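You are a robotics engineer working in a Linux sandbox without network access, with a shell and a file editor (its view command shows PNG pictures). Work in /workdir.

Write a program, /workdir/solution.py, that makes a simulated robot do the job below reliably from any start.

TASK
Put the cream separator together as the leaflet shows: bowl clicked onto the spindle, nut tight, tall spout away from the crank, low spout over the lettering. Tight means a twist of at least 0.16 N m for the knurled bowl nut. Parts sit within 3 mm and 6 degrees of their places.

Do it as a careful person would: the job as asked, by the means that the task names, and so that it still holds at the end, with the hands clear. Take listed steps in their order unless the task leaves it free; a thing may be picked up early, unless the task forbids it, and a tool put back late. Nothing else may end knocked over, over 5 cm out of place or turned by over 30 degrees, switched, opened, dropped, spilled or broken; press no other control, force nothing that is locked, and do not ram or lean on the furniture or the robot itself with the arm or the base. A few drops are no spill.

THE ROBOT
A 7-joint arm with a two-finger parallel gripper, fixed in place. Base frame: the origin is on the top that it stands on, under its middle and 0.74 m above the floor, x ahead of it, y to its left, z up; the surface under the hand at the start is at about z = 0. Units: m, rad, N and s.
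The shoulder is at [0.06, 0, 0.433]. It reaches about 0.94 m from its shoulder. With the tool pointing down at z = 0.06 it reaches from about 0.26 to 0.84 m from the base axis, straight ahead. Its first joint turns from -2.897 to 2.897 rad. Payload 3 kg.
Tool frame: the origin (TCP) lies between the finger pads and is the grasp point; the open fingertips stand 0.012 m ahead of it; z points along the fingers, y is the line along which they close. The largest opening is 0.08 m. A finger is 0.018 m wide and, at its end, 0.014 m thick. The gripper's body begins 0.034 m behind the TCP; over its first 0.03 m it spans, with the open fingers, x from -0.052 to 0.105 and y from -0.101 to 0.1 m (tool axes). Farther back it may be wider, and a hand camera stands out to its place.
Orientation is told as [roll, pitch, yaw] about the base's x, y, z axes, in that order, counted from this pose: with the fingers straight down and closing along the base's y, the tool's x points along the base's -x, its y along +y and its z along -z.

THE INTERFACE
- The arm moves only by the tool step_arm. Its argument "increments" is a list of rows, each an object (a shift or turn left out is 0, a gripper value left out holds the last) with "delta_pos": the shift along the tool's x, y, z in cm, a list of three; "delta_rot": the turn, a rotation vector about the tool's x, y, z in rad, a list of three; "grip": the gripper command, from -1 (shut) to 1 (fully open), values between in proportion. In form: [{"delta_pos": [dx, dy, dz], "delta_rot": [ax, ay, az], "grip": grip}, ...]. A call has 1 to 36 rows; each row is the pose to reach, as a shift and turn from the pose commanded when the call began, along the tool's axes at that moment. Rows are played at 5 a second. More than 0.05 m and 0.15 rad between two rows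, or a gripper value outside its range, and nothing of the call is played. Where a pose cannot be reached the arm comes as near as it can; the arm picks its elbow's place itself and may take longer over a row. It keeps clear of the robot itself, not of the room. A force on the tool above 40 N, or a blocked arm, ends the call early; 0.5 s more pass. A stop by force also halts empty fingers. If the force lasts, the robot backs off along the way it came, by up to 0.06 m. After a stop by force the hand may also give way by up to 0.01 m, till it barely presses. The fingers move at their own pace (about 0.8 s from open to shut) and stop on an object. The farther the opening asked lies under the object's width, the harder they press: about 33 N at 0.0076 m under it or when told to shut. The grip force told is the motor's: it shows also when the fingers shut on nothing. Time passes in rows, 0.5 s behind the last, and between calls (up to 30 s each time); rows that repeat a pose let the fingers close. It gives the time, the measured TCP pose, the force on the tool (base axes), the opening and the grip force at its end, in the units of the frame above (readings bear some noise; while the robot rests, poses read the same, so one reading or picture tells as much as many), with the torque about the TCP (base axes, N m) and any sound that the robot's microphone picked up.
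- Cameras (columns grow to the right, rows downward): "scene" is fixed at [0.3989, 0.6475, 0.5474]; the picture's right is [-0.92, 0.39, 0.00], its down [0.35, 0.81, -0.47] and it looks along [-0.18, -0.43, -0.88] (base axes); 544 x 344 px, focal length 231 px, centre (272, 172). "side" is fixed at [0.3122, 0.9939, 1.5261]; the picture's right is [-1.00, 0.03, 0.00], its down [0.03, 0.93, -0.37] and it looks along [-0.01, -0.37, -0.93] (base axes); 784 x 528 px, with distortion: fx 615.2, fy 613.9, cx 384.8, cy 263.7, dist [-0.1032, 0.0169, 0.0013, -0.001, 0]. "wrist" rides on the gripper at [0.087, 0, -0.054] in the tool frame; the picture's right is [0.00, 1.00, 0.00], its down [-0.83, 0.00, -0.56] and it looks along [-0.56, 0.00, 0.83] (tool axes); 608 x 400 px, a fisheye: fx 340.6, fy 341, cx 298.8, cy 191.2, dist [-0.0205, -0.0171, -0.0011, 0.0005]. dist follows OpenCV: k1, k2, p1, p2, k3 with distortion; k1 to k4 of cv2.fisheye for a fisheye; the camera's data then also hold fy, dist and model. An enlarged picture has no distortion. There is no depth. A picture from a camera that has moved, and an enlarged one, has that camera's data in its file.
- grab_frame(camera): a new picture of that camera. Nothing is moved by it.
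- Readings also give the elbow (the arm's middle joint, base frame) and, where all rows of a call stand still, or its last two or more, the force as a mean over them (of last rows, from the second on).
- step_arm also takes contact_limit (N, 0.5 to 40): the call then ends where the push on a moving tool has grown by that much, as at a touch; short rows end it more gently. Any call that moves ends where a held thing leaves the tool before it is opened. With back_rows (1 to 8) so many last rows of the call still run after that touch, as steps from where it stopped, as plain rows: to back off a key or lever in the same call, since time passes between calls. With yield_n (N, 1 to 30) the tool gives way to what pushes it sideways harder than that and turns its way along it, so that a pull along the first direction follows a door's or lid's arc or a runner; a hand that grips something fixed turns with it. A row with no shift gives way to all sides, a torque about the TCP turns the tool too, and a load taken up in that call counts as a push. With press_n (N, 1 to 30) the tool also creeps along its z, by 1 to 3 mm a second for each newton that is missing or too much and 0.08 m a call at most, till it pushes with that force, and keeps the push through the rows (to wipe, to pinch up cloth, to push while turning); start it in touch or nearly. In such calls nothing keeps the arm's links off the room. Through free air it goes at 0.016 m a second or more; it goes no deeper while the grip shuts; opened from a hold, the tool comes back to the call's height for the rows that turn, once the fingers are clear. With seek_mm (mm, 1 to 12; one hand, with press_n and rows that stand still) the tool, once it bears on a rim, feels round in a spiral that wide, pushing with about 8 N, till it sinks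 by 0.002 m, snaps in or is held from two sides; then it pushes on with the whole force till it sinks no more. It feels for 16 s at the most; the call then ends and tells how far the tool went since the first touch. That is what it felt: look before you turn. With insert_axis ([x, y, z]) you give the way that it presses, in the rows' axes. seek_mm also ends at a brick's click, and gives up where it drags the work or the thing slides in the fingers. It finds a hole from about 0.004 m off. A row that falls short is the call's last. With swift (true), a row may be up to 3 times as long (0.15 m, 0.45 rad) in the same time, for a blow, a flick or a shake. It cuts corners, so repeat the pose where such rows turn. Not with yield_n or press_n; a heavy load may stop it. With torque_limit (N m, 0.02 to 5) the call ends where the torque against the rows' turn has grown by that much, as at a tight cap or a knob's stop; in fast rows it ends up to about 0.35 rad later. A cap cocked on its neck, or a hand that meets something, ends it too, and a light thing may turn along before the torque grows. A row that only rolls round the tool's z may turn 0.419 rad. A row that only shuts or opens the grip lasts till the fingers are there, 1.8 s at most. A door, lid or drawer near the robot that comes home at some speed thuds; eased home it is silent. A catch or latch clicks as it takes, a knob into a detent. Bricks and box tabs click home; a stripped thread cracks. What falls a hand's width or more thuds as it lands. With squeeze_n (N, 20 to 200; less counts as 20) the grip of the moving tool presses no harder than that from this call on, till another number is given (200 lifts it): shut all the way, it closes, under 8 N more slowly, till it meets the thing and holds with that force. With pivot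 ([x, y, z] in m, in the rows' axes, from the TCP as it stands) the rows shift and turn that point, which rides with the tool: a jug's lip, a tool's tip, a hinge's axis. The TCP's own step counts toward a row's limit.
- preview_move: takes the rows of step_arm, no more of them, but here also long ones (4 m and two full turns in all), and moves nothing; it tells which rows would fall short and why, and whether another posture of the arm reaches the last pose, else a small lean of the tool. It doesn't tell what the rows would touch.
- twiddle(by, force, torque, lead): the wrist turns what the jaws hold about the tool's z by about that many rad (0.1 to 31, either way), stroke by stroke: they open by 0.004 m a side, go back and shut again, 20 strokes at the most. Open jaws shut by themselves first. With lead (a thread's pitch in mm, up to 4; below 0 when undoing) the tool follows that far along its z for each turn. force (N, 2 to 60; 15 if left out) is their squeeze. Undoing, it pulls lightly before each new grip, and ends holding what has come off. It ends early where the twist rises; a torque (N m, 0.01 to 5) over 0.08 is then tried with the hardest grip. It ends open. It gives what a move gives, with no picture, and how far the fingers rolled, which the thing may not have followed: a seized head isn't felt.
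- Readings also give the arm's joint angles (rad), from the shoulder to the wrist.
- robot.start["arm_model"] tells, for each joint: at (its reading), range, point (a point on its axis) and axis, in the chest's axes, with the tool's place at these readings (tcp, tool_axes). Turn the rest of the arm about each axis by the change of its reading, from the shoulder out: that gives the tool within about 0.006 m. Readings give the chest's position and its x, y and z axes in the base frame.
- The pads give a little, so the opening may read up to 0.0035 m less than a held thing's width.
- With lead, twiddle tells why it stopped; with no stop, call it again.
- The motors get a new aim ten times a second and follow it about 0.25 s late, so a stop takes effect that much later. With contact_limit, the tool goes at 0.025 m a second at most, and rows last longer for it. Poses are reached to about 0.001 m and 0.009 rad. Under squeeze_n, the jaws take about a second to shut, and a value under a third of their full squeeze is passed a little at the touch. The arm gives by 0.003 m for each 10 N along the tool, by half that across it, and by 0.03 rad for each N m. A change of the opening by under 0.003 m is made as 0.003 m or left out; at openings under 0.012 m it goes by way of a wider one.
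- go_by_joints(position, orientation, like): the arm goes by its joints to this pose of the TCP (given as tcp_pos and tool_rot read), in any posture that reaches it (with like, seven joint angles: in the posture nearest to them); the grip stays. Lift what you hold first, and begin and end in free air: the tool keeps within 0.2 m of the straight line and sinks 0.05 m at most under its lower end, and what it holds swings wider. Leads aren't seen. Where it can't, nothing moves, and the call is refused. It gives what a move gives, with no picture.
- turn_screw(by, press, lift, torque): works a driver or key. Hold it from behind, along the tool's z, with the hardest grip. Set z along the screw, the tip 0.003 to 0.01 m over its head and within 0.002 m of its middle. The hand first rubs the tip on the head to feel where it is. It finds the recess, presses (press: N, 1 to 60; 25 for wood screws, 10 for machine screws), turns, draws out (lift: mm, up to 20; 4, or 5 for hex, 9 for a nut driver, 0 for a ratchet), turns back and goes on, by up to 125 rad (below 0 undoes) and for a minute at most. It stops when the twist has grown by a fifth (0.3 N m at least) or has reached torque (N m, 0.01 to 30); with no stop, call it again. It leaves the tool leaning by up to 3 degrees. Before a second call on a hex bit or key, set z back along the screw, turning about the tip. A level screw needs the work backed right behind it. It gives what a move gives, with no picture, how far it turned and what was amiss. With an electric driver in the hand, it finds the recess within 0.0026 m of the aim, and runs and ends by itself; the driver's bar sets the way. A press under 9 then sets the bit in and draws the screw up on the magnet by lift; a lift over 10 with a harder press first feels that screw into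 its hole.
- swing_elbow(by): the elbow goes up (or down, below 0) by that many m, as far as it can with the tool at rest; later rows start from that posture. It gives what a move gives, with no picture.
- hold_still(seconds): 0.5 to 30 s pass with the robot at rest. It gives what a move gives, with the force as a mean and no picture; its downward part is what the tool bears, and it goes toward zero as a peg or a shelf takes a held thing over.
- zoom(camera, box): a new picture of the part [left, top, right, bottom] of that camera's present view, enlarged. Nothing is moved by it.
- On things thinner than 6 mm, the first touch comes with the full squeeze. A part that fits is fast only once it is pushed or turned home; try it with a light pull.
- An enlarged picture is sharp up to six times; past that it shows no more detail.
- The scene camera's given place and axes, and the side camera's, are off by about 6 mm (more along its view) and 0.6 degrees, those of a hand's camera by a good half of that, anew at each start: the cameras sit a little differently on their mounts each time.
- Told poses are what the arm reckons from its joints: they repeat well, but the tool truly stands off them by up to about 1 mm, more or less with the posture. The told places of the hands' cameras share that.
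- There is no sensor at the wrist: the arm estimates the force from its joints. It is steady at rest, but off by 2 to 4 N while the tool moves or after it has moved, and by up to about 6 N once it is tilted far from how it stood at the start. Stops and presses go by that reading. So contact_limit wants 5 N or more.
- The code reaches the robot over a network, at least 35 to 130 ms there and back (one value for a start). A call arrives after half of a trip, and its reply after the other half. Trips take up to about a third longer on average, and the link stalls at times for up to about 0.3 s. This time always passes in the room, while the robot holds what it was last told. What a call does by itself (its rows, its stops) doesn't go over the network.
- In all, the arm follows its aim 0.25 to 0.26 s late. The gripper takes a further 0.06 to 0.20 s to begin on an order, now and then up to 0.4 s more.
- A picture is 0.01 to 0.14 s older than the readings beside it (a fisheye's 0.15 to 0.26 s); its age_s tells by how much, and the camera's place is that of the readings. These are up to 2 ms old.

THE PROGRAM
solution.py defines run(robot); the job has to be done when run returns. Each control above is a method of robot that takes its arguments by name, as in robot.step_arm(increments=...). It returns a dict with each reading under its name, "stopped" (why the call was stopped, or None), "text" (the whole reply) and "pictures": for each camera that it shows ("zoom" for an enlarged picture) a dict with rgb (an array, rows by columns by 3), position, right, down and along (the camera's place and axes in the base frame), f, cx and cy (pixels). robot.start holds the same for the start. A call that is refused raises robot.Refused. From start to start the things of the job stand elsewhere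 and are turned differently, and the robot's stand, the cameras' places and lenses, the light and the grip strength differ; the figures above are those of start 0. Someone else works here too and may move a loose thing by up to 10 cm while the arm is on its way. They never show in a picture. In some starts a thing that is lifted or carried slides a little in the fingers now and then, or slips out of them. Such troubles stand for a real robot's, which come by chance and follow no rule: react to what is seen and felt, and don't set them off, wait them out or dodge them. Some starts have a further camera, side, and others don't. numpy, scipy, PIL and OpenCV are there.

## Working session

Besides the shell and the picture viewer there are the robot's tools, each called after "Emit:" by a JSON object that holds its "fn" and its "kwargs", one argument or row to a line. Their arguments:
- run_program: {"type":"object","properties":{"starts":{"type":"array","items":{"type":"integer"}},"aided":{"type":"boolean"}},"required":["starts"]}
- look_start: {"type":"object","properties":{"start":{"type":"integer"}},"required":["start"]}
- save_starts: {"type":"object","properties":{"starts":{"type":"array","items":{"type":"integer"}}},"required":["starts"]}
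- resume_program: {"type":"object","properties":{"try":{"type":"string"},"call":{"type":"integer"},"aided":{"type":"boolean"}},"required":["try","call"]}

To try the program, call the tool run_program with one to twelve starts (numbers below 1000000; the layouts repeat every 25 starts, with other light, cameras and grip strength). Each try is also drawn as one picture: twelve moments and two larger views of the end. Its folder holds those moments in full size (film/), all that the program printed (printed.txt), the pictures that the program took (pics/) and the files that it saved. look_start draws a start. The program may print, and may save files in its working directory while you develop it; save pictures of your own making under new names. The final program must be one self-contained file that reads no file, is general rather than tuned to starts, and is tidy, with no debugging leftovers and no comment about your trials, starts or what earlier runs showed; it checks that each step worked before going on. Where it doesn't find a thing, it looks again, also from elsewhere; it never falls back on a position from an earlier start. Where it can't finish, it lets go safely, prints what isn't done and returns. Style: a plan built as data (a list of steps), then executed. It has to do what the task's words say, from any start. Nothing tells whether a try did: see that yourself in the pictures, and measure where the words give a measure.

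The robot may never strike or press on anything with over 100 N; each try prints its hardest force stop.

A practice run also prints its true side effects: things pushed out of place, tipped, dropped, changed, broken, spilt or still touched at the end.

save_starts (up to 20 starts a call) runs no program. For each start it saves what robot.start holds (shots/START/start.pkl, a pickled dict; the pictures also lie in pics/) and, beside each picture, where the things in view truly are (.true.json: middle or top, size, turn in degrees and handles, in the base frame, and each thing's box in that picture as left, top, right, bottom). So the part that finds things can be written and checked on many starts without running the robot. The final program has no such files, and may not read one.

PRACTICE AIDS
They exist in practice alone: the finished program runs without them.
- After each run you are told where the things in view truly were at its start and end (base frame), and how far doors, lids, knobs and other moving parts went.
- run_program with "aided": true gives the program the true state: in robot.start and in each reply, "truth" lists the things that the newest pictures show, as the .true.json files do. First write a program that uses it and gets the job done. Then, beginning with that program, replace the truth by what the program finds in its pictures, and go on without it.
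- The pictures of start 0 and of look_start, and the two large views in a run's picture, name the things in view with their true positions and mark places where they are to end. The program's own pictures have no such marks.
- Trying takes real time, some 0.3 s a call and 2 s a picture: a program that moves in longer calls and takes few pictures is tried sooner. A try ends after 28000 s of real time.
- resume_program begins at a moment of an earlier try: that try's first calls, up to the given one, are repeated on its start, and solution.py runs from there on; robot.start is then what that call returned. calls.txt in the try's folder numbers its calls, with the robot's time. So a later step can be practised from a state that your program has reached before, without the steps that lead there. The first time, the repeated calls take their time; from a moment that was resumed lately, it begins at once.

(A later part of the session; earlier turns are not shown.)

```bash
cd /workdir && cat src/i_grasp.py src/g_scene.py
```

```text
# ---------------------------------------------------------------- choosing how to hold

COLUMN = np.r_[0, 0.008, 0.018, np.arange(0.03, 0.36, 0.03)]
STEEPEST = math.radians(62)


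def squared_up(thing):
    """A round thing's pose spun so that its x axis lies the way it leans."""
    if not thing.shape.round:
        return thing
    axis = thing.pose.axis
    return thing.at(Pose(thing.pose.p, turn(UP * bearing(axis)) @ turn([0, thing.pose.tilt, 0])))


@dataclass
class Hold:
    """The tool's pose in a part's axes, the gaps to go in with, to close on and to
    leave with, and a cost for being less than ideal."""
    shape: Shape
    pose: Pose
    opening: float
    width: float
    release: float
    cost: float


@lru_cache
def holds(shape):
    found, spins = [], [upright([0, 0, 0], yaw) for yaw in circle(24)]
    for rank, grip in enumerate(GRIPS[shape]):
        leans = np.radians(np.arange(-grip.lean, grip.lean + 1, 15))
        for lean, height, depth, side in itertools.product(leans, grip.heights, grip.depths, (1, -1) if grip.out else (0,)):
            R = turn([-side * math.radians(grip.flare), 0, 0]) @ turn([0, lean, 0]) @ TOOL_DOWN
            pose = Pose(([0, side * grip.out, height] - depth * R[:, 2]) * MM, R)
            if shape.round and room(Thing(hand((grip.width + 4) * MM), pose), [Thing(shape, Pose())]) < MM / 2:
                continue
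            for tight in (0, 1):
                gaps = np.minimum(grip.width + 2 * np.array([4 if tight else grip.play, 0, grip.slack]), 80) * MM
                cost = 3 * abs(lean) + 2 * (rank + tight) + 0.3 * (grip.depths.index(depth) + grip.heights.index(height))
                found += [Hold(shape, spin @ pose, *gaps, cost) for spin in spins]
    return found


def downward(pose, hold, steepest=STEEPEST):
    """Whether the fingers point down well enough when they so hold a part at that pose."""
    return -pose.R[2] @ hold.pose.axis > math.cos(steepest)


def between(first, last, step):
    return np.linspace(first, last, 2 + int(abs(last - first).max() / step))


def waypoints(postures, step=0.3):
    """Few postures along the given ones, the first left out and none farther than a step from the one before."""
    fine = [joints for first, last in zip(postures, postures[1:]) for joints in between(first, last, 0.1)[1:]]
    kept = [postures[0]]
    for joints, following in zip(fine, fine[1:] + [np.inf]):
        if abs(following - kept[-1]).max() > step:
            kept.append(joints)
    return kept[1:]


def crowding(clearance):
    return (max(0, 0.014 - clearance) / 0.004) ** 2 if clearance > 1.5 * MM else np.inf


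def cheapest(options, cost_of, good):
    """The least (cost, result) among the options, each a (least possible cost, ...) tuple."""
    best = np.inf, None
    for least, *option in sorted(options, key=lambda option: option[0]):
        if least >= best[0]:
            break
        cost, result = cost_of(*option, best[0] - least)
        if least + cost < best[0]:
            best = least + cost, result
        if best[0] < least + good:
            break
    return best


@dataclass
class Berth:
    """The poses in which a part may be set down, how far above them it may be let go,
    and the steepest that the fingers may then stand."""
    poses: list
    slide: float = 0.0
    steepest: float = STEEPEST


class Planner:
    """Finds tool poses that the arm can reach and that keep the hand clear."""

    def __init__(self, kinematics, scene):
        self.kinematics, self.scene = kinematics, scene
        self.tried = []                      # tool poses that have been tried on the present part

    def awkwardness(self, tool):
        """A quick guess at how much the wrist is strained."""
        outward = heading(self.kinematics.azimuth(tool.p))
        level = swing(tool.axis, -UP) @ tool.R @ TOOL_DOWN
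        roll = abs(wrap(bearing(level[:, 0]) - bearing(outward) - math.pi / 4))
        return 0.1 * roll + 3 * max(0, roll - 2.2) + 1.5 * angle_between(tool.axis, -UP) ** 2

    def forearm_room(self, joints, *without):
        return room(self.kinematics.forearm(joints), self.scene.things(self.scene.pedestal, *without), ample=0.05)

    def strain(self, tool, part):
        """The cost of the arm's posture, there and a little above."""
        postures = [self.kinematics.solve(tool)]
        while postures[-1] is not None and len(postures) < 3:
            postures.append(self.kinematics.solve(tool.shifted(UP * 0.05 * len(postures)), postures[-1]))
        if postures[-1] is None:
            return np.inf
        joints, clearance = postures[0], self.forearm_room(postures[0], part)
        if clearance < 0.02:
            return np.inf
        margin = np.minimum(joints - self.kinematics.low, self.kinematics.high - joints)[[4, 5, 6]].min()
        return 8 * max(0, 0.4 - margin) + 2 * abs(joints[2]) + 10 * max(map(self.kinematics.cramp, postures)) + 100 * (0.05 - clearance)

    def is_clear(self, first, last, load, by_joints):
        """Whether arm and load (in tool axes) keep clear of everything between two postures."""
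        scene = self.scene
        for joints in between(first, last, 0.1):
            pose = self.kinematics.forward(joints)[0]
            arm = self.forearm_room(joints) if by_joints else room(Thing(WRIST, pose), scene.things(scene.pedestal))
            if arm < 0.018 or any(min(scene.height(swept.sketch), room(swept, scene.things())) < 0.018
                                  for swept in (thing.at(pose @ thing.pose) for thing in load)):
                return False
        return True

    def route(self, start, joints, goal, load, by_joints):
        """The postures straight up from the start and from the goal, as far as the lowest clear way between them."""
        columns = [joints], [self.kinematics.solve(goal)]
        if columns[1][0] is None:
            raise Trouble("a pose is out of the arm's reach")
        for height in np.arange(min(start.p[2], goal.p[2]), 0.66, 0.025):
            for pose, column in zip((start, goal), columns):
                higher = self.kinematics.solve(pose.shifted(UP * (height - pose.p[2])), column[-1]) if height > pose.p[2] else None
                if higher is not None and self.forearm_room(higher) > 0.01 and (
                        abs(higher - column[-1]).max() < 0.3 or self.is_clear(column[-1], higher, load, True)):
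                    column.append(higher)
            if self.is_clear(columns[0][-1], columns[1][-1], load, by_joints):
                return columns
        return None

    def may_descend(self, top, joints, bottom):
        """Whether the forearm, from this posture at the top, stays clear on the way to the bottom."""
        for share in np.linspace(0, 1, 5):
            joints = self.kinematics.solve(bottom.shifted((top.p - bottom.p) * (1 - share)), joints)
            if joints is None or self.forearm_room(joints) < 0.014:
                return False
        return True

    def pick_cost(self, part, hold, limit=np.inf):
        tool = part.pose @ hold.pose
        gripper = Thing(hand(hold.opening), tool)
        if self.scene.height(gripper.sketch) < MM or room(gripper, [part], COLUMN[:7]) < MM:
            return np.inf
        cost = crowding(room(gripper, self.scene.things(part), COLUMN)) + 5 * sum(apart(tool, old) < 0.04 for old in self.tried)
        return cost + self.strain(tool, part) if cost < limit else np.inf

    def place(self, part, hold, berth):
        """The cost of the best way to set a part so held in the berth, and the part's pose at release."""
        others, needed = self.scene.things(part), (hold.release - hold.width) / 2

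        def cost_of(pose, limit):
            rise = 0.0
            while True:
                gripper = Thing(hand(hold.release), (pose @ hold.pose).shifted(UP * rise))
                clearance = min(room(gripper, others, COLUMN[:8]), self.scene.height(gripper.sketch) + MM)
                if clearance > needed or rise >= berth.slide:
                    break
                rise = min(berth.slide, rise + needed - clearance + MM)
            if clearance < MM:
                return np.inf, None
            cost = crowding(clearance + 0.004) + 20 * rise
            return cost + (self.strain(gripper.pose, part) if cost < limit else 0), pose.shifted(UP * rise)

        return cheapest([(self.awkwardness(pose @ hold.pose), pose) for pose in berth.poses
                         if downward(pose, hold, berth.steepest)], cost_of, 0.3 + 20 * berth.slide)

    def grasp(self, part, berth):
        """The best hold for taking the part to the berth, or None."""
        def cost_of(hold, limit):
            cost = self.pick_cost(part, hold, limit)
            return cost + (self.place(part, hold, berth)[0] if cost < limit else 0), hold

        options = [(hold.cost + self.awkwardness(part.pose @ hold.pose), hold) for hold in holds(part.shape)
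                   if downward(part.pose, hold) and any(downward(pose, hold, berth.steepest) for pose in berth.poses[:1])]
        return cheapest(options, cost_of, 1.0 + 20 * berth.slide)[1]

    def way_out(self, part, gripper):
        """The sideways shift, if any is needed, after which the part comes up from under its neighbours."""
        others, rises = self.scene.things(part), np.arange(0.004, 0.2, 0.006)
        enough = min(2 * MM, room(part, others) - MM)

        def cost_of(shift, limit):
            stations = [UP * 0.002 + shift * k for k in (0.33, 0.67, 1)]
            clearance = min(room(part.shifted(shift), others, rises), room(gripper.shifted(shift), others, COLUMN),
                            *(room(thing.shifted(by), others) + MM for by in stations for thing in (part, gripper)))
            return max(0, 0.005 - clearance), shift

        if room(part, others, rises) > enough:
            return np.zeros(3)
        shifts = [length * heading(angle) for length in (0, 0.01, 0.02, 0.03, 0.045) for angle in circle(12 if length else 1)]
        return cheapest([(0.02 * norm(shift), shift) for shift in shifts], cost_of, 1e-6)[1]

    def free_spots(self, part):
        """A few places with room round them, each wholly on the mat or wholly off it."""
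        scene = self.scene
        spots = scene.spots(scene.mat.pose([0, 0.06, 0]), 0.36, 0.18, 0.02)
        spots = spots[abs(scene.mat.pose.inverse(spots)[:, 1] - MAT.bounds[1][1]) > part.shape.radius]
        brink = np.maximum(0, -0.04 - scene.mat.pose.inverse(spots)[:, 1])
        others = np.concatenate([thinned(thing.cloud, 400) for thing in scene.things(part)])
        free = np.array([norm((others - spot)[:, :2]).min() for spot in spots])
        worth = np.minimum(free, 0.13) - 0.3 * (abs(norm(spots) - 0.5) + brink) - 0.05 * norm(spots - part.middle) + spots[:, 2]
        best = []
        for spot in spots[np.argsort(-worth)]:
            if len(best) < 4 and all(norm(spot - other) > 0.06 for other in best):
                best.append(spot)
        return best

    def berths(self, part, seat=None):
        """Where to take the part, best first: to its seat, to stand free, or to lie where it is easier to take."""
        def clear(tilt, spot):
            poses = [resting(part.shape, tilt, yaw).shifted(spot) for yaw in self.kinematics.azimuth(spot) + circle(12)]
            return [pose for pose in poses if room(part.at(pose), self.scene.things(part), COLUMN[:7]) > 0.01]

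        if seat:
            yield seat
        spots, onward = self.free_spots(part), seat
        if part.shape is not STOPPER:
            onward = Berth([pose for spot in spots[:2] for pose in clear(0, spot)], 0.008)
            yield onward
        if part.pose.tilt > 1 or part.shape is STOPPER:
            for spot in spots:
                poses = clear(max(part.shape.rests), spot)[::2]
                yield Berth([pose for pose in poses if not onward or self.grasp(part.at(pose), onward)], 0.008)

    def within_reach(self, part, limit=np.inf):
        return any(self.pick_cost(part, hold) < limit for hold in holds(part.shape) if downward(part.pose, hold))

    def any_grasp(self, part, seat):
        if self.within_reach(part):
            return next(filter(None, (self.grasp(part, berth) for berth in self.berths(part, seat))), None)

    def in_the_way(self, part, seat):
        """The neighbours of a part that can't be taken, those first whose going would free it."""
        def rank(other):
            self.scene.loose.remove(other)
            freed = self.any_grasp(part, seat)
            self.scene.loose.append(other)
            return not freed, other.distance(part.cloud).min()

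        return sorted([other for other in self.scene.loose if other.shape in GRIPS and other.shape is not part.shape
                       and other.distance(part.cloud).min() < 0.12], key=rank)

    def pusher(self, part, push):
        """The tool's pose from which the shut fingers can make that push, or None."""
        scene, way, others = self.scene, unit(push), self.scene.things(part)
        for lift, lean, yaw in itertools.product((0.002, 0.012), (0, -0.2, 0.2), circle(4)):
            R = turn(way * lean) @ turn(UP * (bearing(way) + yaw)) @ TOOL_DOWN
            tips = Thing(Shape(*hand(0).solids[:2]), Pose(R=R)).sketch
            level = part.cloud[:, 2].min() + lift
            met = part.cloud[part.cloud[:, 2] > level + 0.003]
            if not len(met):
                break
            behind = met[met @ way < (met @ way).min() + 0.003].mean(0) - way * ((tips @ way).max() + 0.008)
            start = Thing(hand(0), Pose([*behind[:2], level - tips[:, 2].min()], R))
            track = [start.shifted((push + 0.008 * way) * share) for share in np.linspace(0, 1, 5)]
            if (all(scene.height(at.sketch) > MM and room(at, others, COLUMN) > 3 * MM for at in track)
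                    and all(self.strain(at.pose, part) < 4 for at in track[::4])):
                return start.pose
        return None

    def shove(self, part):
        """The tool's first and last pose for a push after which the part could be taken, or None."""
        others = self.scene.things(part)
        enough = min(0, room(part, others)) - 4 * MM

        def cost_of(push, limit):
            stations = [part.shifted(push * share) for share in np.linspace(0.1, 1, 10)]
            start = all(room(at, others) > enough and self.scene.height(at.sketch) > -4 * MM
                        for at in stations) and self.pusher(part, push)
            self.scene.loose.remove(part)
            freed = start and self.within_reach(stations[-1], 5)
            self.scene.loose.append(part)
            return (0, (start, start.shifted(push + 0.008 * unit(push)))) if freed else (np.inf, None)

        pushes = [length * heading(bearing(part.pose.axis) + angle) for length in (0.03, 0.05, 0.075, 0.1, 0.13) for angle in circle(36)]
        return cheapest([(norm(push) + 0.05 * abs(np.cross(unit(push), part.pose.axis)[2]), push) for push in pushes], cost_of, 1)[1]


# ---------------------------------------------------------------- the scene

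def grid(centre, half_x, half_y, step):
    xs, ys = (np.arange(-half, half + step / 2, step) for half in (half_x, half_y))
    return centre(np.stack(np.meshgrid(xs, ys, [0.0]), -1).reshape(-1, 3))


def housing_in(view):
    """The best fit of the housing among the red places of the view."""
    spots = grid(Pose(UP * 0.01), 0.8, 0.8, 0.006)
    cups = spots + 0.1 * UP
    red = view.within(view.pixels(cups)) & (norm(view.lookup(view.tint, cups) - RED) < 0.4)
    guesses = distinct(scan(HOUSING, 0, circle(24), view, spots[red], 0.004), 4)
    return max((fit(guess, [view], spread(0.004, 0.006, 0.015, 0.1)) for guess in guesses), key=lambda t: t.score, default=None)


def calibrate(housing, views, pad_views):
    """The camera's offset on its mount, and the housing's pose, on which all views agree."""
    doubt = np.r_[[0.004] * 3, [0.007] * 3, 0.02, 0.02, 0.001, 0.1]

    def matched(thing, view, off, error):
        alone = fit(thing, [view], off)
        points, uv, normals, weight = edge_matches(alone, view, 0.5 * MM)
        return view, thing, alone.pose.inverse(points), uv, normals * weight[:, None] * view.scale(thing.middle) / error

    def unpack(x):
        x = x * doubt
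        return Pose(x[:3], turn(x[3:6])), upright([*(housing.pose.p[:2] + x[6:8]), 0.01 + x[8]], housing.pose.yaw + x[9])

    def misses(x):
        correction, pose = unpack(x)
        rows = [x]
        for view, thing, points, uv, normals in matches:
            points = (pose if thing is housing else thing.pose)(points)
            rows.append(((view.lens.pixels((view.told @ correction).inverse(points)) - uv) * normals).sum(1))
        return np.concatenate(rows)

    matches = [matched(housing, view, spread(0.006, 0.005, 0.015, 0.03), 2 * MM) for view in views]
    rough = least_squares(misses, np.zeros(10)).x
    for view in pad_views:
        view.camera, view.gripper = view.told @ unpack(rough)[0], Thing(PADS, view.gripper.pose)
        matches.append(matched(view.gripper, view, spread(0.001, 0.001, 0.003, 0.003), 0.6 * MM))
    correction, pose = unpack(least_squares(misses, rough).x)
    return correction, Thing(HOUSING, pose)


def overlap(a, b):
    """Whether two things would take up the same room."""
    return norm(a.middle - b.middle) < a.shape.radius + b.shape.radius and (
        min(a.distance(b.cloud).min(), b.distance(a.cloud).min()) < -6 * MM or norm(a.middle - b.middle) < 0.015)


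def borrowed(thing, view, known):
    """The share of the thing's edges that the view shows in front of known things, whose own they may be."""
    points = view.outline(thing, most=100)[0]
    behind = 2 * points - view.camera.p
    hidden = [other.hides(behind, view.camera.p) for other in known if other.shape is not HOLDER]
    return np.any(hidden, 0).mean() if len(points) else 1.0


def views_of(thing, views, others):
    """Those of the views that show most of the thing."""
    return [view for view in views if view.shows(thinned(thing.cloud, 60), others).mean() > 0.8]


class Scene:
    """What is known of the things on the table."""

    def __init__(self, housing):
        self.mat = Thing(MAT, housing.pose)
        self.pedestal = Thing(PEDESTAL, Pose())
        self.fixtures = [self.pedestal]
        self.stack = [housing]
        self.loose = []
        self.mirages = []                    # finds that a closer look did not bear out

    def things(self, *without):
        return [thing for thing in self.fixtures + self.stack + self.loose if thing not in without]

    def spots(self, centre, half_x, half_y, step=0.003):
        """Places round the centre where something could rest, on the mat or the table."""
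        spots = grid(Pose([*centre[:2], self.mat.pose.p[2]], self.mat.pose.R), half_x, half_y, step)
        spots[self.mat.distance(spots) > MM, 2] -= 0.01
        return spots

    def grounded(self, thing, view):
        """The thing stood straight if nothing could tilt it, and slid along the line of sight till it rests."""
        ray = thing.middle - view.camera.p
        over_mat = self.mat.distance(thing.sketch * [1, 1, 0] + 0.005 * UP) < 0
        if thing.pose.tilt < 0.2 and over_mat.all() == over_mat.any():
            thing = thing.at(thing.pose.turned(turn_of(swing(thing.pose.axis, UP)), thing.middle))
        for _ in range(2):
            thing = thing.shifted(-ray / ray[2] * np.clip(self.height(thing.cloud), -0.01, 0.01))
        return thing

    def search(self, shape, count, views, spots):
        """Up to `count` things of this shape on the spots, apart from those known."""
        known, fits, found = self.stack + self.loose, [], []
        for thing in known:
            if thing.shape is not HOLDER:
                spots = spots[norm((spots - thing.middle)[:, :2]) > 0.02]
        for tilt in shape.rests:
            yaws = circle(30) if tilt % math.pi else circle(24)[:6] if shape is HOLDER else [0]
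            seen_in = {guess: view for view in views for guess in scan(shape, tilt, yaws, view, spots, 2 * MM)}
            for guess in distinct(seen_in, count + 3):
                view, showing = seen_in[guess], views_of(guess, views, known)
                thing = fit(guess, [view], spread(0.003, 0.003, 0.12, 0.2), known)
                if not shape.round and thing.score > 0.4:
                    thing = best_spin(thing, [view], known)
                if len(showing) > 1:
                    thing = fit(thing, showing, spread(0.002, 0.003, 0.08, 0.05), known)
                thing.score -= (max(0, colour_miss(thing, [view], known) - 0.2) + (0.15 if tilt > 2 else 0)
                                + 0.6 * max(0, borrowed(thing, view, known) - 0.3))
                if any(other.shape is shape and norm(other.middle - thing.middle) < 0.02 for other in self.mirages):
                    thing.score -= 0.15
                fits.append(self.grounded(thing, view))
            found = []
            for thing in sorted(fits, key=lambda t: -t.score):
                if len(found) < count and thing.score > 0.4 and not any(overlap(thing, other) for other in known + found):
                    found.append(thing)
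            if len(found) == count and found[-1].score > 0.6:
                break
        return found

    def take_stock(self, wanted, views, spots):
        """Forgets the loose things that are gone from their places, looks for those that are missing, and gives these."""
        for thing in list(self.loose):
            near = views_of(thing, views, self.things(thing))
            if near and max(fit(thing, [view], spread(0.003, 0.002, 0.04, 0.04)).score for view in near) < 0.36:
                self.loose.remove(thing)
        old = len(self.loose)
        for shape in (TANK, CHAMBER, LOW_SPOUT, TALL_SPOUT, DISC, TOP_DISC, DISTRIBUTOR, FLOAT, HOLDER, HOOD, BOWL, NUT, STOPPER):
            count = wanted.count(shape) - len(self.loose_like(shape))
            if count > 0:
                self.loose += self.search(shape, count, views, spots)
        return self.loose[old:]

    def update(self, old, new):
        self.loose[self.loose.index(old)] = new
        return new

    def loose_like(self, shape):
        return [thing for thing in self.loose if thing.shape is shape]

    def height(self, points):
        """How far the lowest of the points is above the mat or the table."""
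        return min(self.mat.distance(points).min(), points[:, 2].min() - self.mat.pose.p[2] + 0.01)


def boxed(points, low, high):
    for k in (2, 0, 1):
        points = points[(points[:, k] > low[k]) & (points[:, k] < high[k])]
    return points


def room(thing, others, rises=(0,), ample=0.025):
    """The least distance between the thing, raised by each of the rises, and the others."""
    corners = thing.pose(list(itertools.product(*np.transpose(thing.shape.bounds))))
    low, high = corners.min(0) - ample, corners.max(0) + ample + UP * max(rises)
    clouds = [other.cloud for other in others if (other.middle + other.shape.radius > low).all()
              and (other.middle - other.shape.radius < high).all()]
    points = boxed(np.concatenate(clouds + [np.zeros((0, 3))]), low, high)
    points = thing.pose.inverse(np.concatenate([points[points[:, 2] > low[2] + rise] - UP * rise for rise in rises]))
    low, high = thing.shape.bounds
    return thing.shape.distance(boxed(points, low - ample, high + ample)).min(initial=ample)
```

```bash
cd /workdir && cat src/b_shapes.py
```

```text
# ---------------------------------------------------------------- solids

class Lathe:
    """A turned solid, from a closed (radius, height) profile in mm that runs
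    outward along the underside and back along the top. A third entry marks a
    corner that is too faint to look for."""

    def __init__(self, profile, pose=Pose()):
        self.faint = [len(corner) > 2 or corner[0] == 0 for corner in profile]
        self.corners = np.array([corner[:2] for corner in profile]) * MM
        self.sides = [(a, b) for a, b in zip(self.corners, np.roll(self.corners, -1, 0)) if a[0] + b[0] > 0]
        self.pose = pose

    @staticmethod
    def ring(radius, height, count):
        angles = (np.arange(count) + 0.5) * math.tau / count
        spokes = np.c_[np.cos(angles), np.sin(angles), np.zeros(count)]
        return radius * spokes + height * UP, np.cross(UP, spokes)

    def edges(self, eye):
        """Points and tangents on the creases, and on the outline as seen from eye."""
        eye = self.pose.inverse(eye)
        lines = [self.ring(r, z, int(330 * math.sqrt(r))) for (r, z), faint in zip(self.corners, self.faint) if not faint]
        for a, b in self.sides:
            dr, dz = b - a
            graze = (dz * a[0] + dr * (eye[2] - a[1])) / (dz * norm(eye[:2]) + 1e-9) if dz > 2 * MM else 1
            if abs(graze) < 0.97:
                count = max(2, int(norm(b - a) / (3 * MM)))
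                along = a + np.outer((np.arange(count) + 0.5) / count, b - a)
                for side in (-1, 1):
                    plane = np.array([heading(bearing(eye) + side * math.acos(graze)), UP])
                    lines.append((along @ plane, np.tile(unit(b - a) @ plane, (count, 1))))
        if not lines:
            return np.zeros((0, 3)), np.zeros((0, 3))
        points, tangents = map(np.concatenate, zip(*lines))
        return self.pose(points), tangents @ self.pose.R.T

    def surface(self, spacing):
        rings = [self.ring(r, z, 1 + int(math.tau * r / spacing))[0]
                 for a, b in self.sides for r, z in np.linspace(a, b, 1 + int(norm(b - a) / spacing), endpoint=False)]
        return self.pose(np.concatenate(rings))

    def hides(self, points, eye):
        back = self.pose.inverse
        p = back(points)
        d = unit(back(eye) - p)
        (r0, z0), (r1, z1) = (np.array(ends).T[:, :, None] for ends in zip(*self.sides))
        flat = abs(z1 - z0) < 1e-5
        t = (z0 - p[:, 2]) / (d[:, 2] + 1e-12)
        r = np.hypot(p[:, 0] + t * d[:, 0], p[:, 1] + t * d[:, 1])
        hit = flat & (t > MM / 2) & ((r - r0) * (r - r1) < 0)
        slope = (r1 - r0) / np.where(flat, 1, z1 - z0)
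        wall = r0 + slope * (p[:, 2] - z0)
        a = (d[:, :2] ** 2).sum(1) - (slope * d[:, 2]) ** 2 + 1e-12
        b = (p[:, :2] * d[:, :2]).sum(1) - wall * slope * d[:, 2]
        root = b * b - a * ((p[:, :2] ** 2).sum(1) - wall ** 2)
        for side in (-1, 1):
            t = (side * np.sqrt(np.maximum(root, 0)) - b) / a
            z = p[:, 2] + t * d[:, 2]
            hit |= ~flat & (root > 1e-12) & (t > MM / 2) & ((z - z0) * (z - z1) < 0)
        return hit.any(0)

    def distance(self, points):
        """How far the points are from the solid; below zero inside it."""
        p = self.pose.inverse(points)
        q = np.stack([norm(p[..., :2]), p[..., 2]], -1)
        gap, inside = np.inf, False
        for a, b in self.sides:
            along = np.clip((q - a) @ (b - a) / ((b - a) @ (b - a)), 0, 1)
            gap = np.minimum(gap, norm(q - a - along[..., None] * (b - a)))
            if a[1] != b[1]:
                wall = a[0] + (q[..., 1] - a[1]) * (b[0] - a[0]) / (b[1] - a[1])
                inside ^= ((a[1] > q[..., 1]) != (b[1] > q[..., 1])) & (q[..., 0] < wall)
        return np.where(inside, -gap, gap)


class Block:
    """A box, from its x, y and z ranges in mm."""

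    def __init__(self, x, y, z, pose=Pose()):
        low, high = np.sort([x, y, z], axis=1).T * MM
        self.half = (high - low) / 2
        self.pose = pose @ Pose((low + high) / 2)

    def lattice(self, spacing):
        axes = [np.linspace(-h, h, 2 + int(2 * h / spacing)) for h in self.half]
        points = np.stack(np.meshgrid(*axes), -1).reshape(-1, 3)
        return points, abs(points) > self.half - 1e-9

    def edges(self, eye):
        points, outer = self.lattice(max(3 * MM, self.half.max() / 20))
        on_edge = outer.sum(1) == 2
        return self.pose(points[on_edge]), ~outer[on_edge] @ self.pose.R.T

    def surface(self, spacing):
        points, outer = self.lattice(spacing)
        return self.pose(points[outer.any(1)])

    def hides(self, points, eye):
        back = self.pose.inverse
        p = back(points)
        d = unit(back(eye) - p) + 1e-12
        core = np.maximum(self.half - 0.1 * MM, 0)
        t = np.sort([(-core - p) / d, (core - p) / d], axis=0)
        return t[1].min(1) > np.maximum(t[0].max(1), 0)

    def distance(self, points):
        q = abs(self.pose.inverse(points)) - self.half
        return norm(np.maximum(q, 0)) + np.minimum(np.maximum(np.maximum(q[..., 0], q[..., 1]), q[..., 2]), 0)


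class Drilled(Block):
    """A box with a hole down its middle."""

    def distance(self, points):
        return np.maximum(super().distance(points), 6 * MM - norm(self.pose.inverse(points)[..., :2]))


class Shape:
    """A rigid thing made of solids, with its origin under the middle of its foot. `colours`
    maps heights (mm) to the colour below them; `rests` are the tilts (degrees) it can lie at."""

    def __init__(self, *solids, colours=None, rests=(0,)):
        self.solids, self.colours, self.rests = solids, colours or {}, np.radians(rests)
        self.round = len(solids) == 1 and isinstance(solids[0], Lathe)

    @cached_property
    def cloud(self):
        points = np.concatenate([solid.surface(5 * MM if self.radius < 0.12 else 9 * MM) for solid in self.solids])
        return points[self.distance(points) < MM / 2]

    @cached_property
    def sketch(self):
        """Fewer points than the cloud, but with all corners."""
        return np.concatenate([solid.surface(12 * MM) for solid in self.solids])

    @cached_property
    def bounds(self):
        return self.sketch.min(0), self.sketch.max(0)

    @cached_property
    def middle(self):
        return UP * sum(self.bounds) / 2

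    @cached_property
    def radius(self):
        return norm(self.sketch - self.middle).max()

    def hides(self, points, eye):
        return np.any([solid.hides(points, eye) for solid in self.solids], axis=0)

    def distance(self, points):
        return np.min([solid.distance(points) for solid in self.solids], axis=0)

    def edges(self, eye, most):
        points, tangents = map(np.concatenate, zip(*(solid.edges(eye) for solid in self.solids)))
        points, tangents = thinned(points, most), thinned(tangents, most)
        seen = ~self.hides(points, eye)
        return points[seen], tangents[seen]

    def patches(self, eye):
        """For each colour, points of the surface that face the eye."""
        points = thinned(self.cloud, 300)
        points = points[(self.distance(points + 2 * MM * unit(eye - points)) > MM) & ~self.hides(points, eye)]
        zone = np.searchsorted(list(self.colours), points[:, 2] / MM)
        return [(points[zone == k], colour) for k, colour in enumerate(self.colours.values())]


@dataclass(eq=False)
class Thing:
    """A shape at a place; score is the share of its edges that the pictures showed."""
    shape: Shape
    pose: Pose
    score: float = 0.0

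    @cached_property
    def middle(self):
        return self.pose(self.shape.middle)

    @cached_property
    def cloud(self):
        return self.pose(self.shape.cloud)

    @property
    def sketch(self):
        return self.pose(self.shape.sketch)

    def distance(self, points):
        return self.shape.distance(self.pose.inverse(points))

    def hides(self, points, eye):
        back = self.pose.inverse
        return self.shape.hides(back(points), back(eye))

    def at(self, pose):
        return Thing(self.shape, pose, self.score)

    def shifted(self, by):
        return self.at(self.pose.shifted(by))


def along_x(x, z, droop=0.0):
    """Lays a solid's axis along x, from the point (x, 0, z) in mm."""
    return Pose(np.array([x, 0, z]) * MM, turn([0, math.pi / 2 + droop, 0]))


def rod(radius, length, pose):
    return Lathe([(0, 0), (radius, 0, FAINT), (radius, length), (0, length)], pose)


def cone(radius, shoulder, height, colour):
    return Shape(Lathe([(radius - 2, 0, FAINT), (radius, 0), (radius, 1.8), (13, shoulder), (13, height),
                        (8.3, height), (8.3, shoulder - 1, FAINT)]), colours={26: colour}, rests=(0, 125, 180))


FAINT = "faint"

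# Colours as (log red/green, log blue/green).
STEEL, BRASS, COPPER, RED = (0.0, -0.04), (0.22, -0.8), (0.55, -0.5), (0.8, 0.0)
CREAM, YELLOW, BROWN, WOOD = (0.05, -0.12), (0.14, -0.57), (0.16, -0.1), (0.3, -0.4)

BOWL = Shape(Lathe([(0, 24), (5.3, 24, FAINT), (5.3, 1, FAINT), (6.4, 0), (38, 0), (38, 14), (34.4, 14), (34.4, 6, FAINT),
                    (7.9, 6), (7.9, 109.6, FAINT), (5.8, 113.4), (5.8, 123, FAINT), (5, 126), (0, 126)]),
             colours={127: STEEL}, rests=(0, 106))
DISTRIBUTOR = cone(27, 13.7, 24, COPPER)
DISC = cone(29, 16.3, 24, STEEL)
TOP_DISC = cone(29, 16.3, 25, BRASS)
HOOD = Shape(Lathe([(31, 0), (34, 0), (34, 78.5), (16, 97.6), (16, 107.8), (8.2, 107.8), (8.2, 95, FAINT), (31, 77, FAINT)]),
             colours={108: STEEL}, rests=(0, 90))
NUT = Shape(Lathe([(6, 0), (15.8, 0), (15.8, 15), (6, 15)]), colours={16: BRASS}, rests=(0, 90))
TALL_SPOUT = Shape(Lathe([(41, 0), (45, 0), (45, 5, FAINT), (49.9, 5), (49.9, 87), (45.9, 87), (45.9, 70, FAINT), (32.9, 70),
                          (32.9, 67), (41, 67, FAINT)]), rod(7, 59, along_x(49, 76, 0.14)), colours={88: STEEL})
LOW_SPOUT = Shape(Lathe([(20.9, 0, FAINT), (45, 0), (45, 5, FAINT), (49.9, 5), (49.9, 41), (45.9, 41), (45.9, 10, FAINT), (20.9, 10)]),
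                  rod(7, 59, along_x(49, 19.4, 0.14)), colours={42: YELLOW})
CHAMBER = Shape(Lathe([(4, 0, FAINT), (45, 0), (45, 7, FAINT), (49.9, 7), (49.9, 10), (29, 10, FAINT), (29, 39.2), (25.5, 39.2),
                       (25.5, 10, FAINT), (4, 10)]), colours={40: STEEL})
FLOAT = Shape(Lathe([(0, 0), (16, 0, FAINT), (22, 3), (22, 8), (6, 11), (6, 25), (0, 25)]), colours={26: COPPER}, rests=(0, 133))
TANK = Shape(Lathe([(4.9, 0, FAINT), (24.5, 0, FAINT), (24.5, 9, FAINT), (33, 9, FAINT), (60, 27.8), (64.5, 64.2), (65, 68),
                    (62, 68), (57.3, 30, FAINT), (33, 12, FAINT), (11, 12, FAINT), (11, 26), (4.9, 26)]), colours={69: CREAM})
STOPPER = Shape(Lathe([(0, 0), (3, 0), (4.5, 2.1, FAINT), (4.9, 60.3, FAINT), (7.7, 60.3), (10.9, 64.2, FAINT), (10.9, 76.3),
                       (7, 80), (0, 80)]), colours={60: BRASS, 81: BROWN}, rests=(86, 0))
HOUSING = Shape(Lathe([(0, 12), (47, 12, FAINT), (35, 26, FAINT), (35, 72, FAINT), (51, 86.5), (51, 125), (46, 125), (46, 92, FAINT),
                       (13, 92, FAINT), (13, 96.3), (5, 96.3, FAINT), (5, 118.5, FAINT), (3.3, 120), (0, 120)]),
                Block((-70, 70), (-65, 65), (0, 11)),
                Lathe([(0, 0), (27, 0, FAINT), (27, 34), (18, 42, FAINT), (0, 42)], along_x(30, 62)),
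                Block((73, 80), (-7, 7), (20, 68)),
                rod(9, 48, along_x(80, 25)), colours={126: RED})
MAT = Shape(Block((-440, 440), (-200, 130), (-10, 0)))
LEANING = Pose(UP * 0.009, turn([math.radians(59.4), 0, 0]))
LEAFLET = Shape(Block((-210, 210), (0, 297), (-5, 0), LEANING),
                *(Block((x, x), (7, 266), (0.5, 0.5), LEANING) for x in (-202.5, -122, -40.5, 40.5, 122, 202.5)),
                *(Block((-202, 202), (y, y), (0.5, 0.5), LEANING) for y in (6.7, 93, 180, 266)))
HOLDER = Shape(Drilled((-20, 20), (-20, 20), (0, 20)), Lathe([(5.2, 1, FAINT), (6, 1, FAINT), (6, 20, FAINT), (5.2, 20)]),
               colours={21: WOOD})

# The robot: its stand; the forearm, from the wrist along z; the room that the wrist may take up
# in any posture, in tool axes; and the faces of the open pads that the hand's camera sees.
PEDESTAL = Shape(Block((-200, 150), (-220, 220), (55, 105)), rod(100, 300, Pose([0.05, 0, 0.1])))
FOREARM = Shape(rod(52, 194, Pose([0, -0.062, 0], turn([-math.pi / 2, 0, 0]))), Block((-52, 52), (55, 132), (0, 190)),
                rod(62, 280, Pose(UP * 0.12)))
WRIST = Shape(rod(192, 115, Pose(UP * -0.265)))
PADS = Shape(*(Block((8.75, 8.75), (s * 40, s * 49.7), (-5.4, 9.8)) for s in (-1, 1)),
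             *(Block((-8.75, 8.75), (s * 40, s * 48.5), (-5.4, -5.4)) for s in (-1, 1)))


@lru_cache(maxsize=64)
def hand(gap):
    """The gripper in tool axes: two pads, two shanks, body, cameras and wrist."""
    g = gap / MM / 2
    return Shape(*(Block((-9, 9), (s * g, s * (g + 14.5)), (-6, 12)) for s in (-1, 1)),
                 *(Block((-10.5, 10.5), (s * (g + 8), s * (g + 21)), (-15, -6)) for s in (-1, 1)),
                 *(Block((-10.5, 10.5), (s * (g + 11), s * (g + 26)), (-34, -15)) for s in (-1, 1)),
                 Block((-22, 22), (-101, 101), (-60, -34)), Block((-29, 29), (-101, 101), (-110, -60)),
                 Block((-52, -29), (-17, 17), (-82, -44)),
                 Block((-14, 14), (-14, 14), (-14, 14), Pose([0.094, 0, -0.065], turn([0, -0.6, 0]))),
                 Block((29, 85), (-6, 6), (-96, -68)), Block((-44, 44), (-88, 103), (-148, -110)),
                 Block((-45, 45), (-45, 45), (-295, -148)))
```

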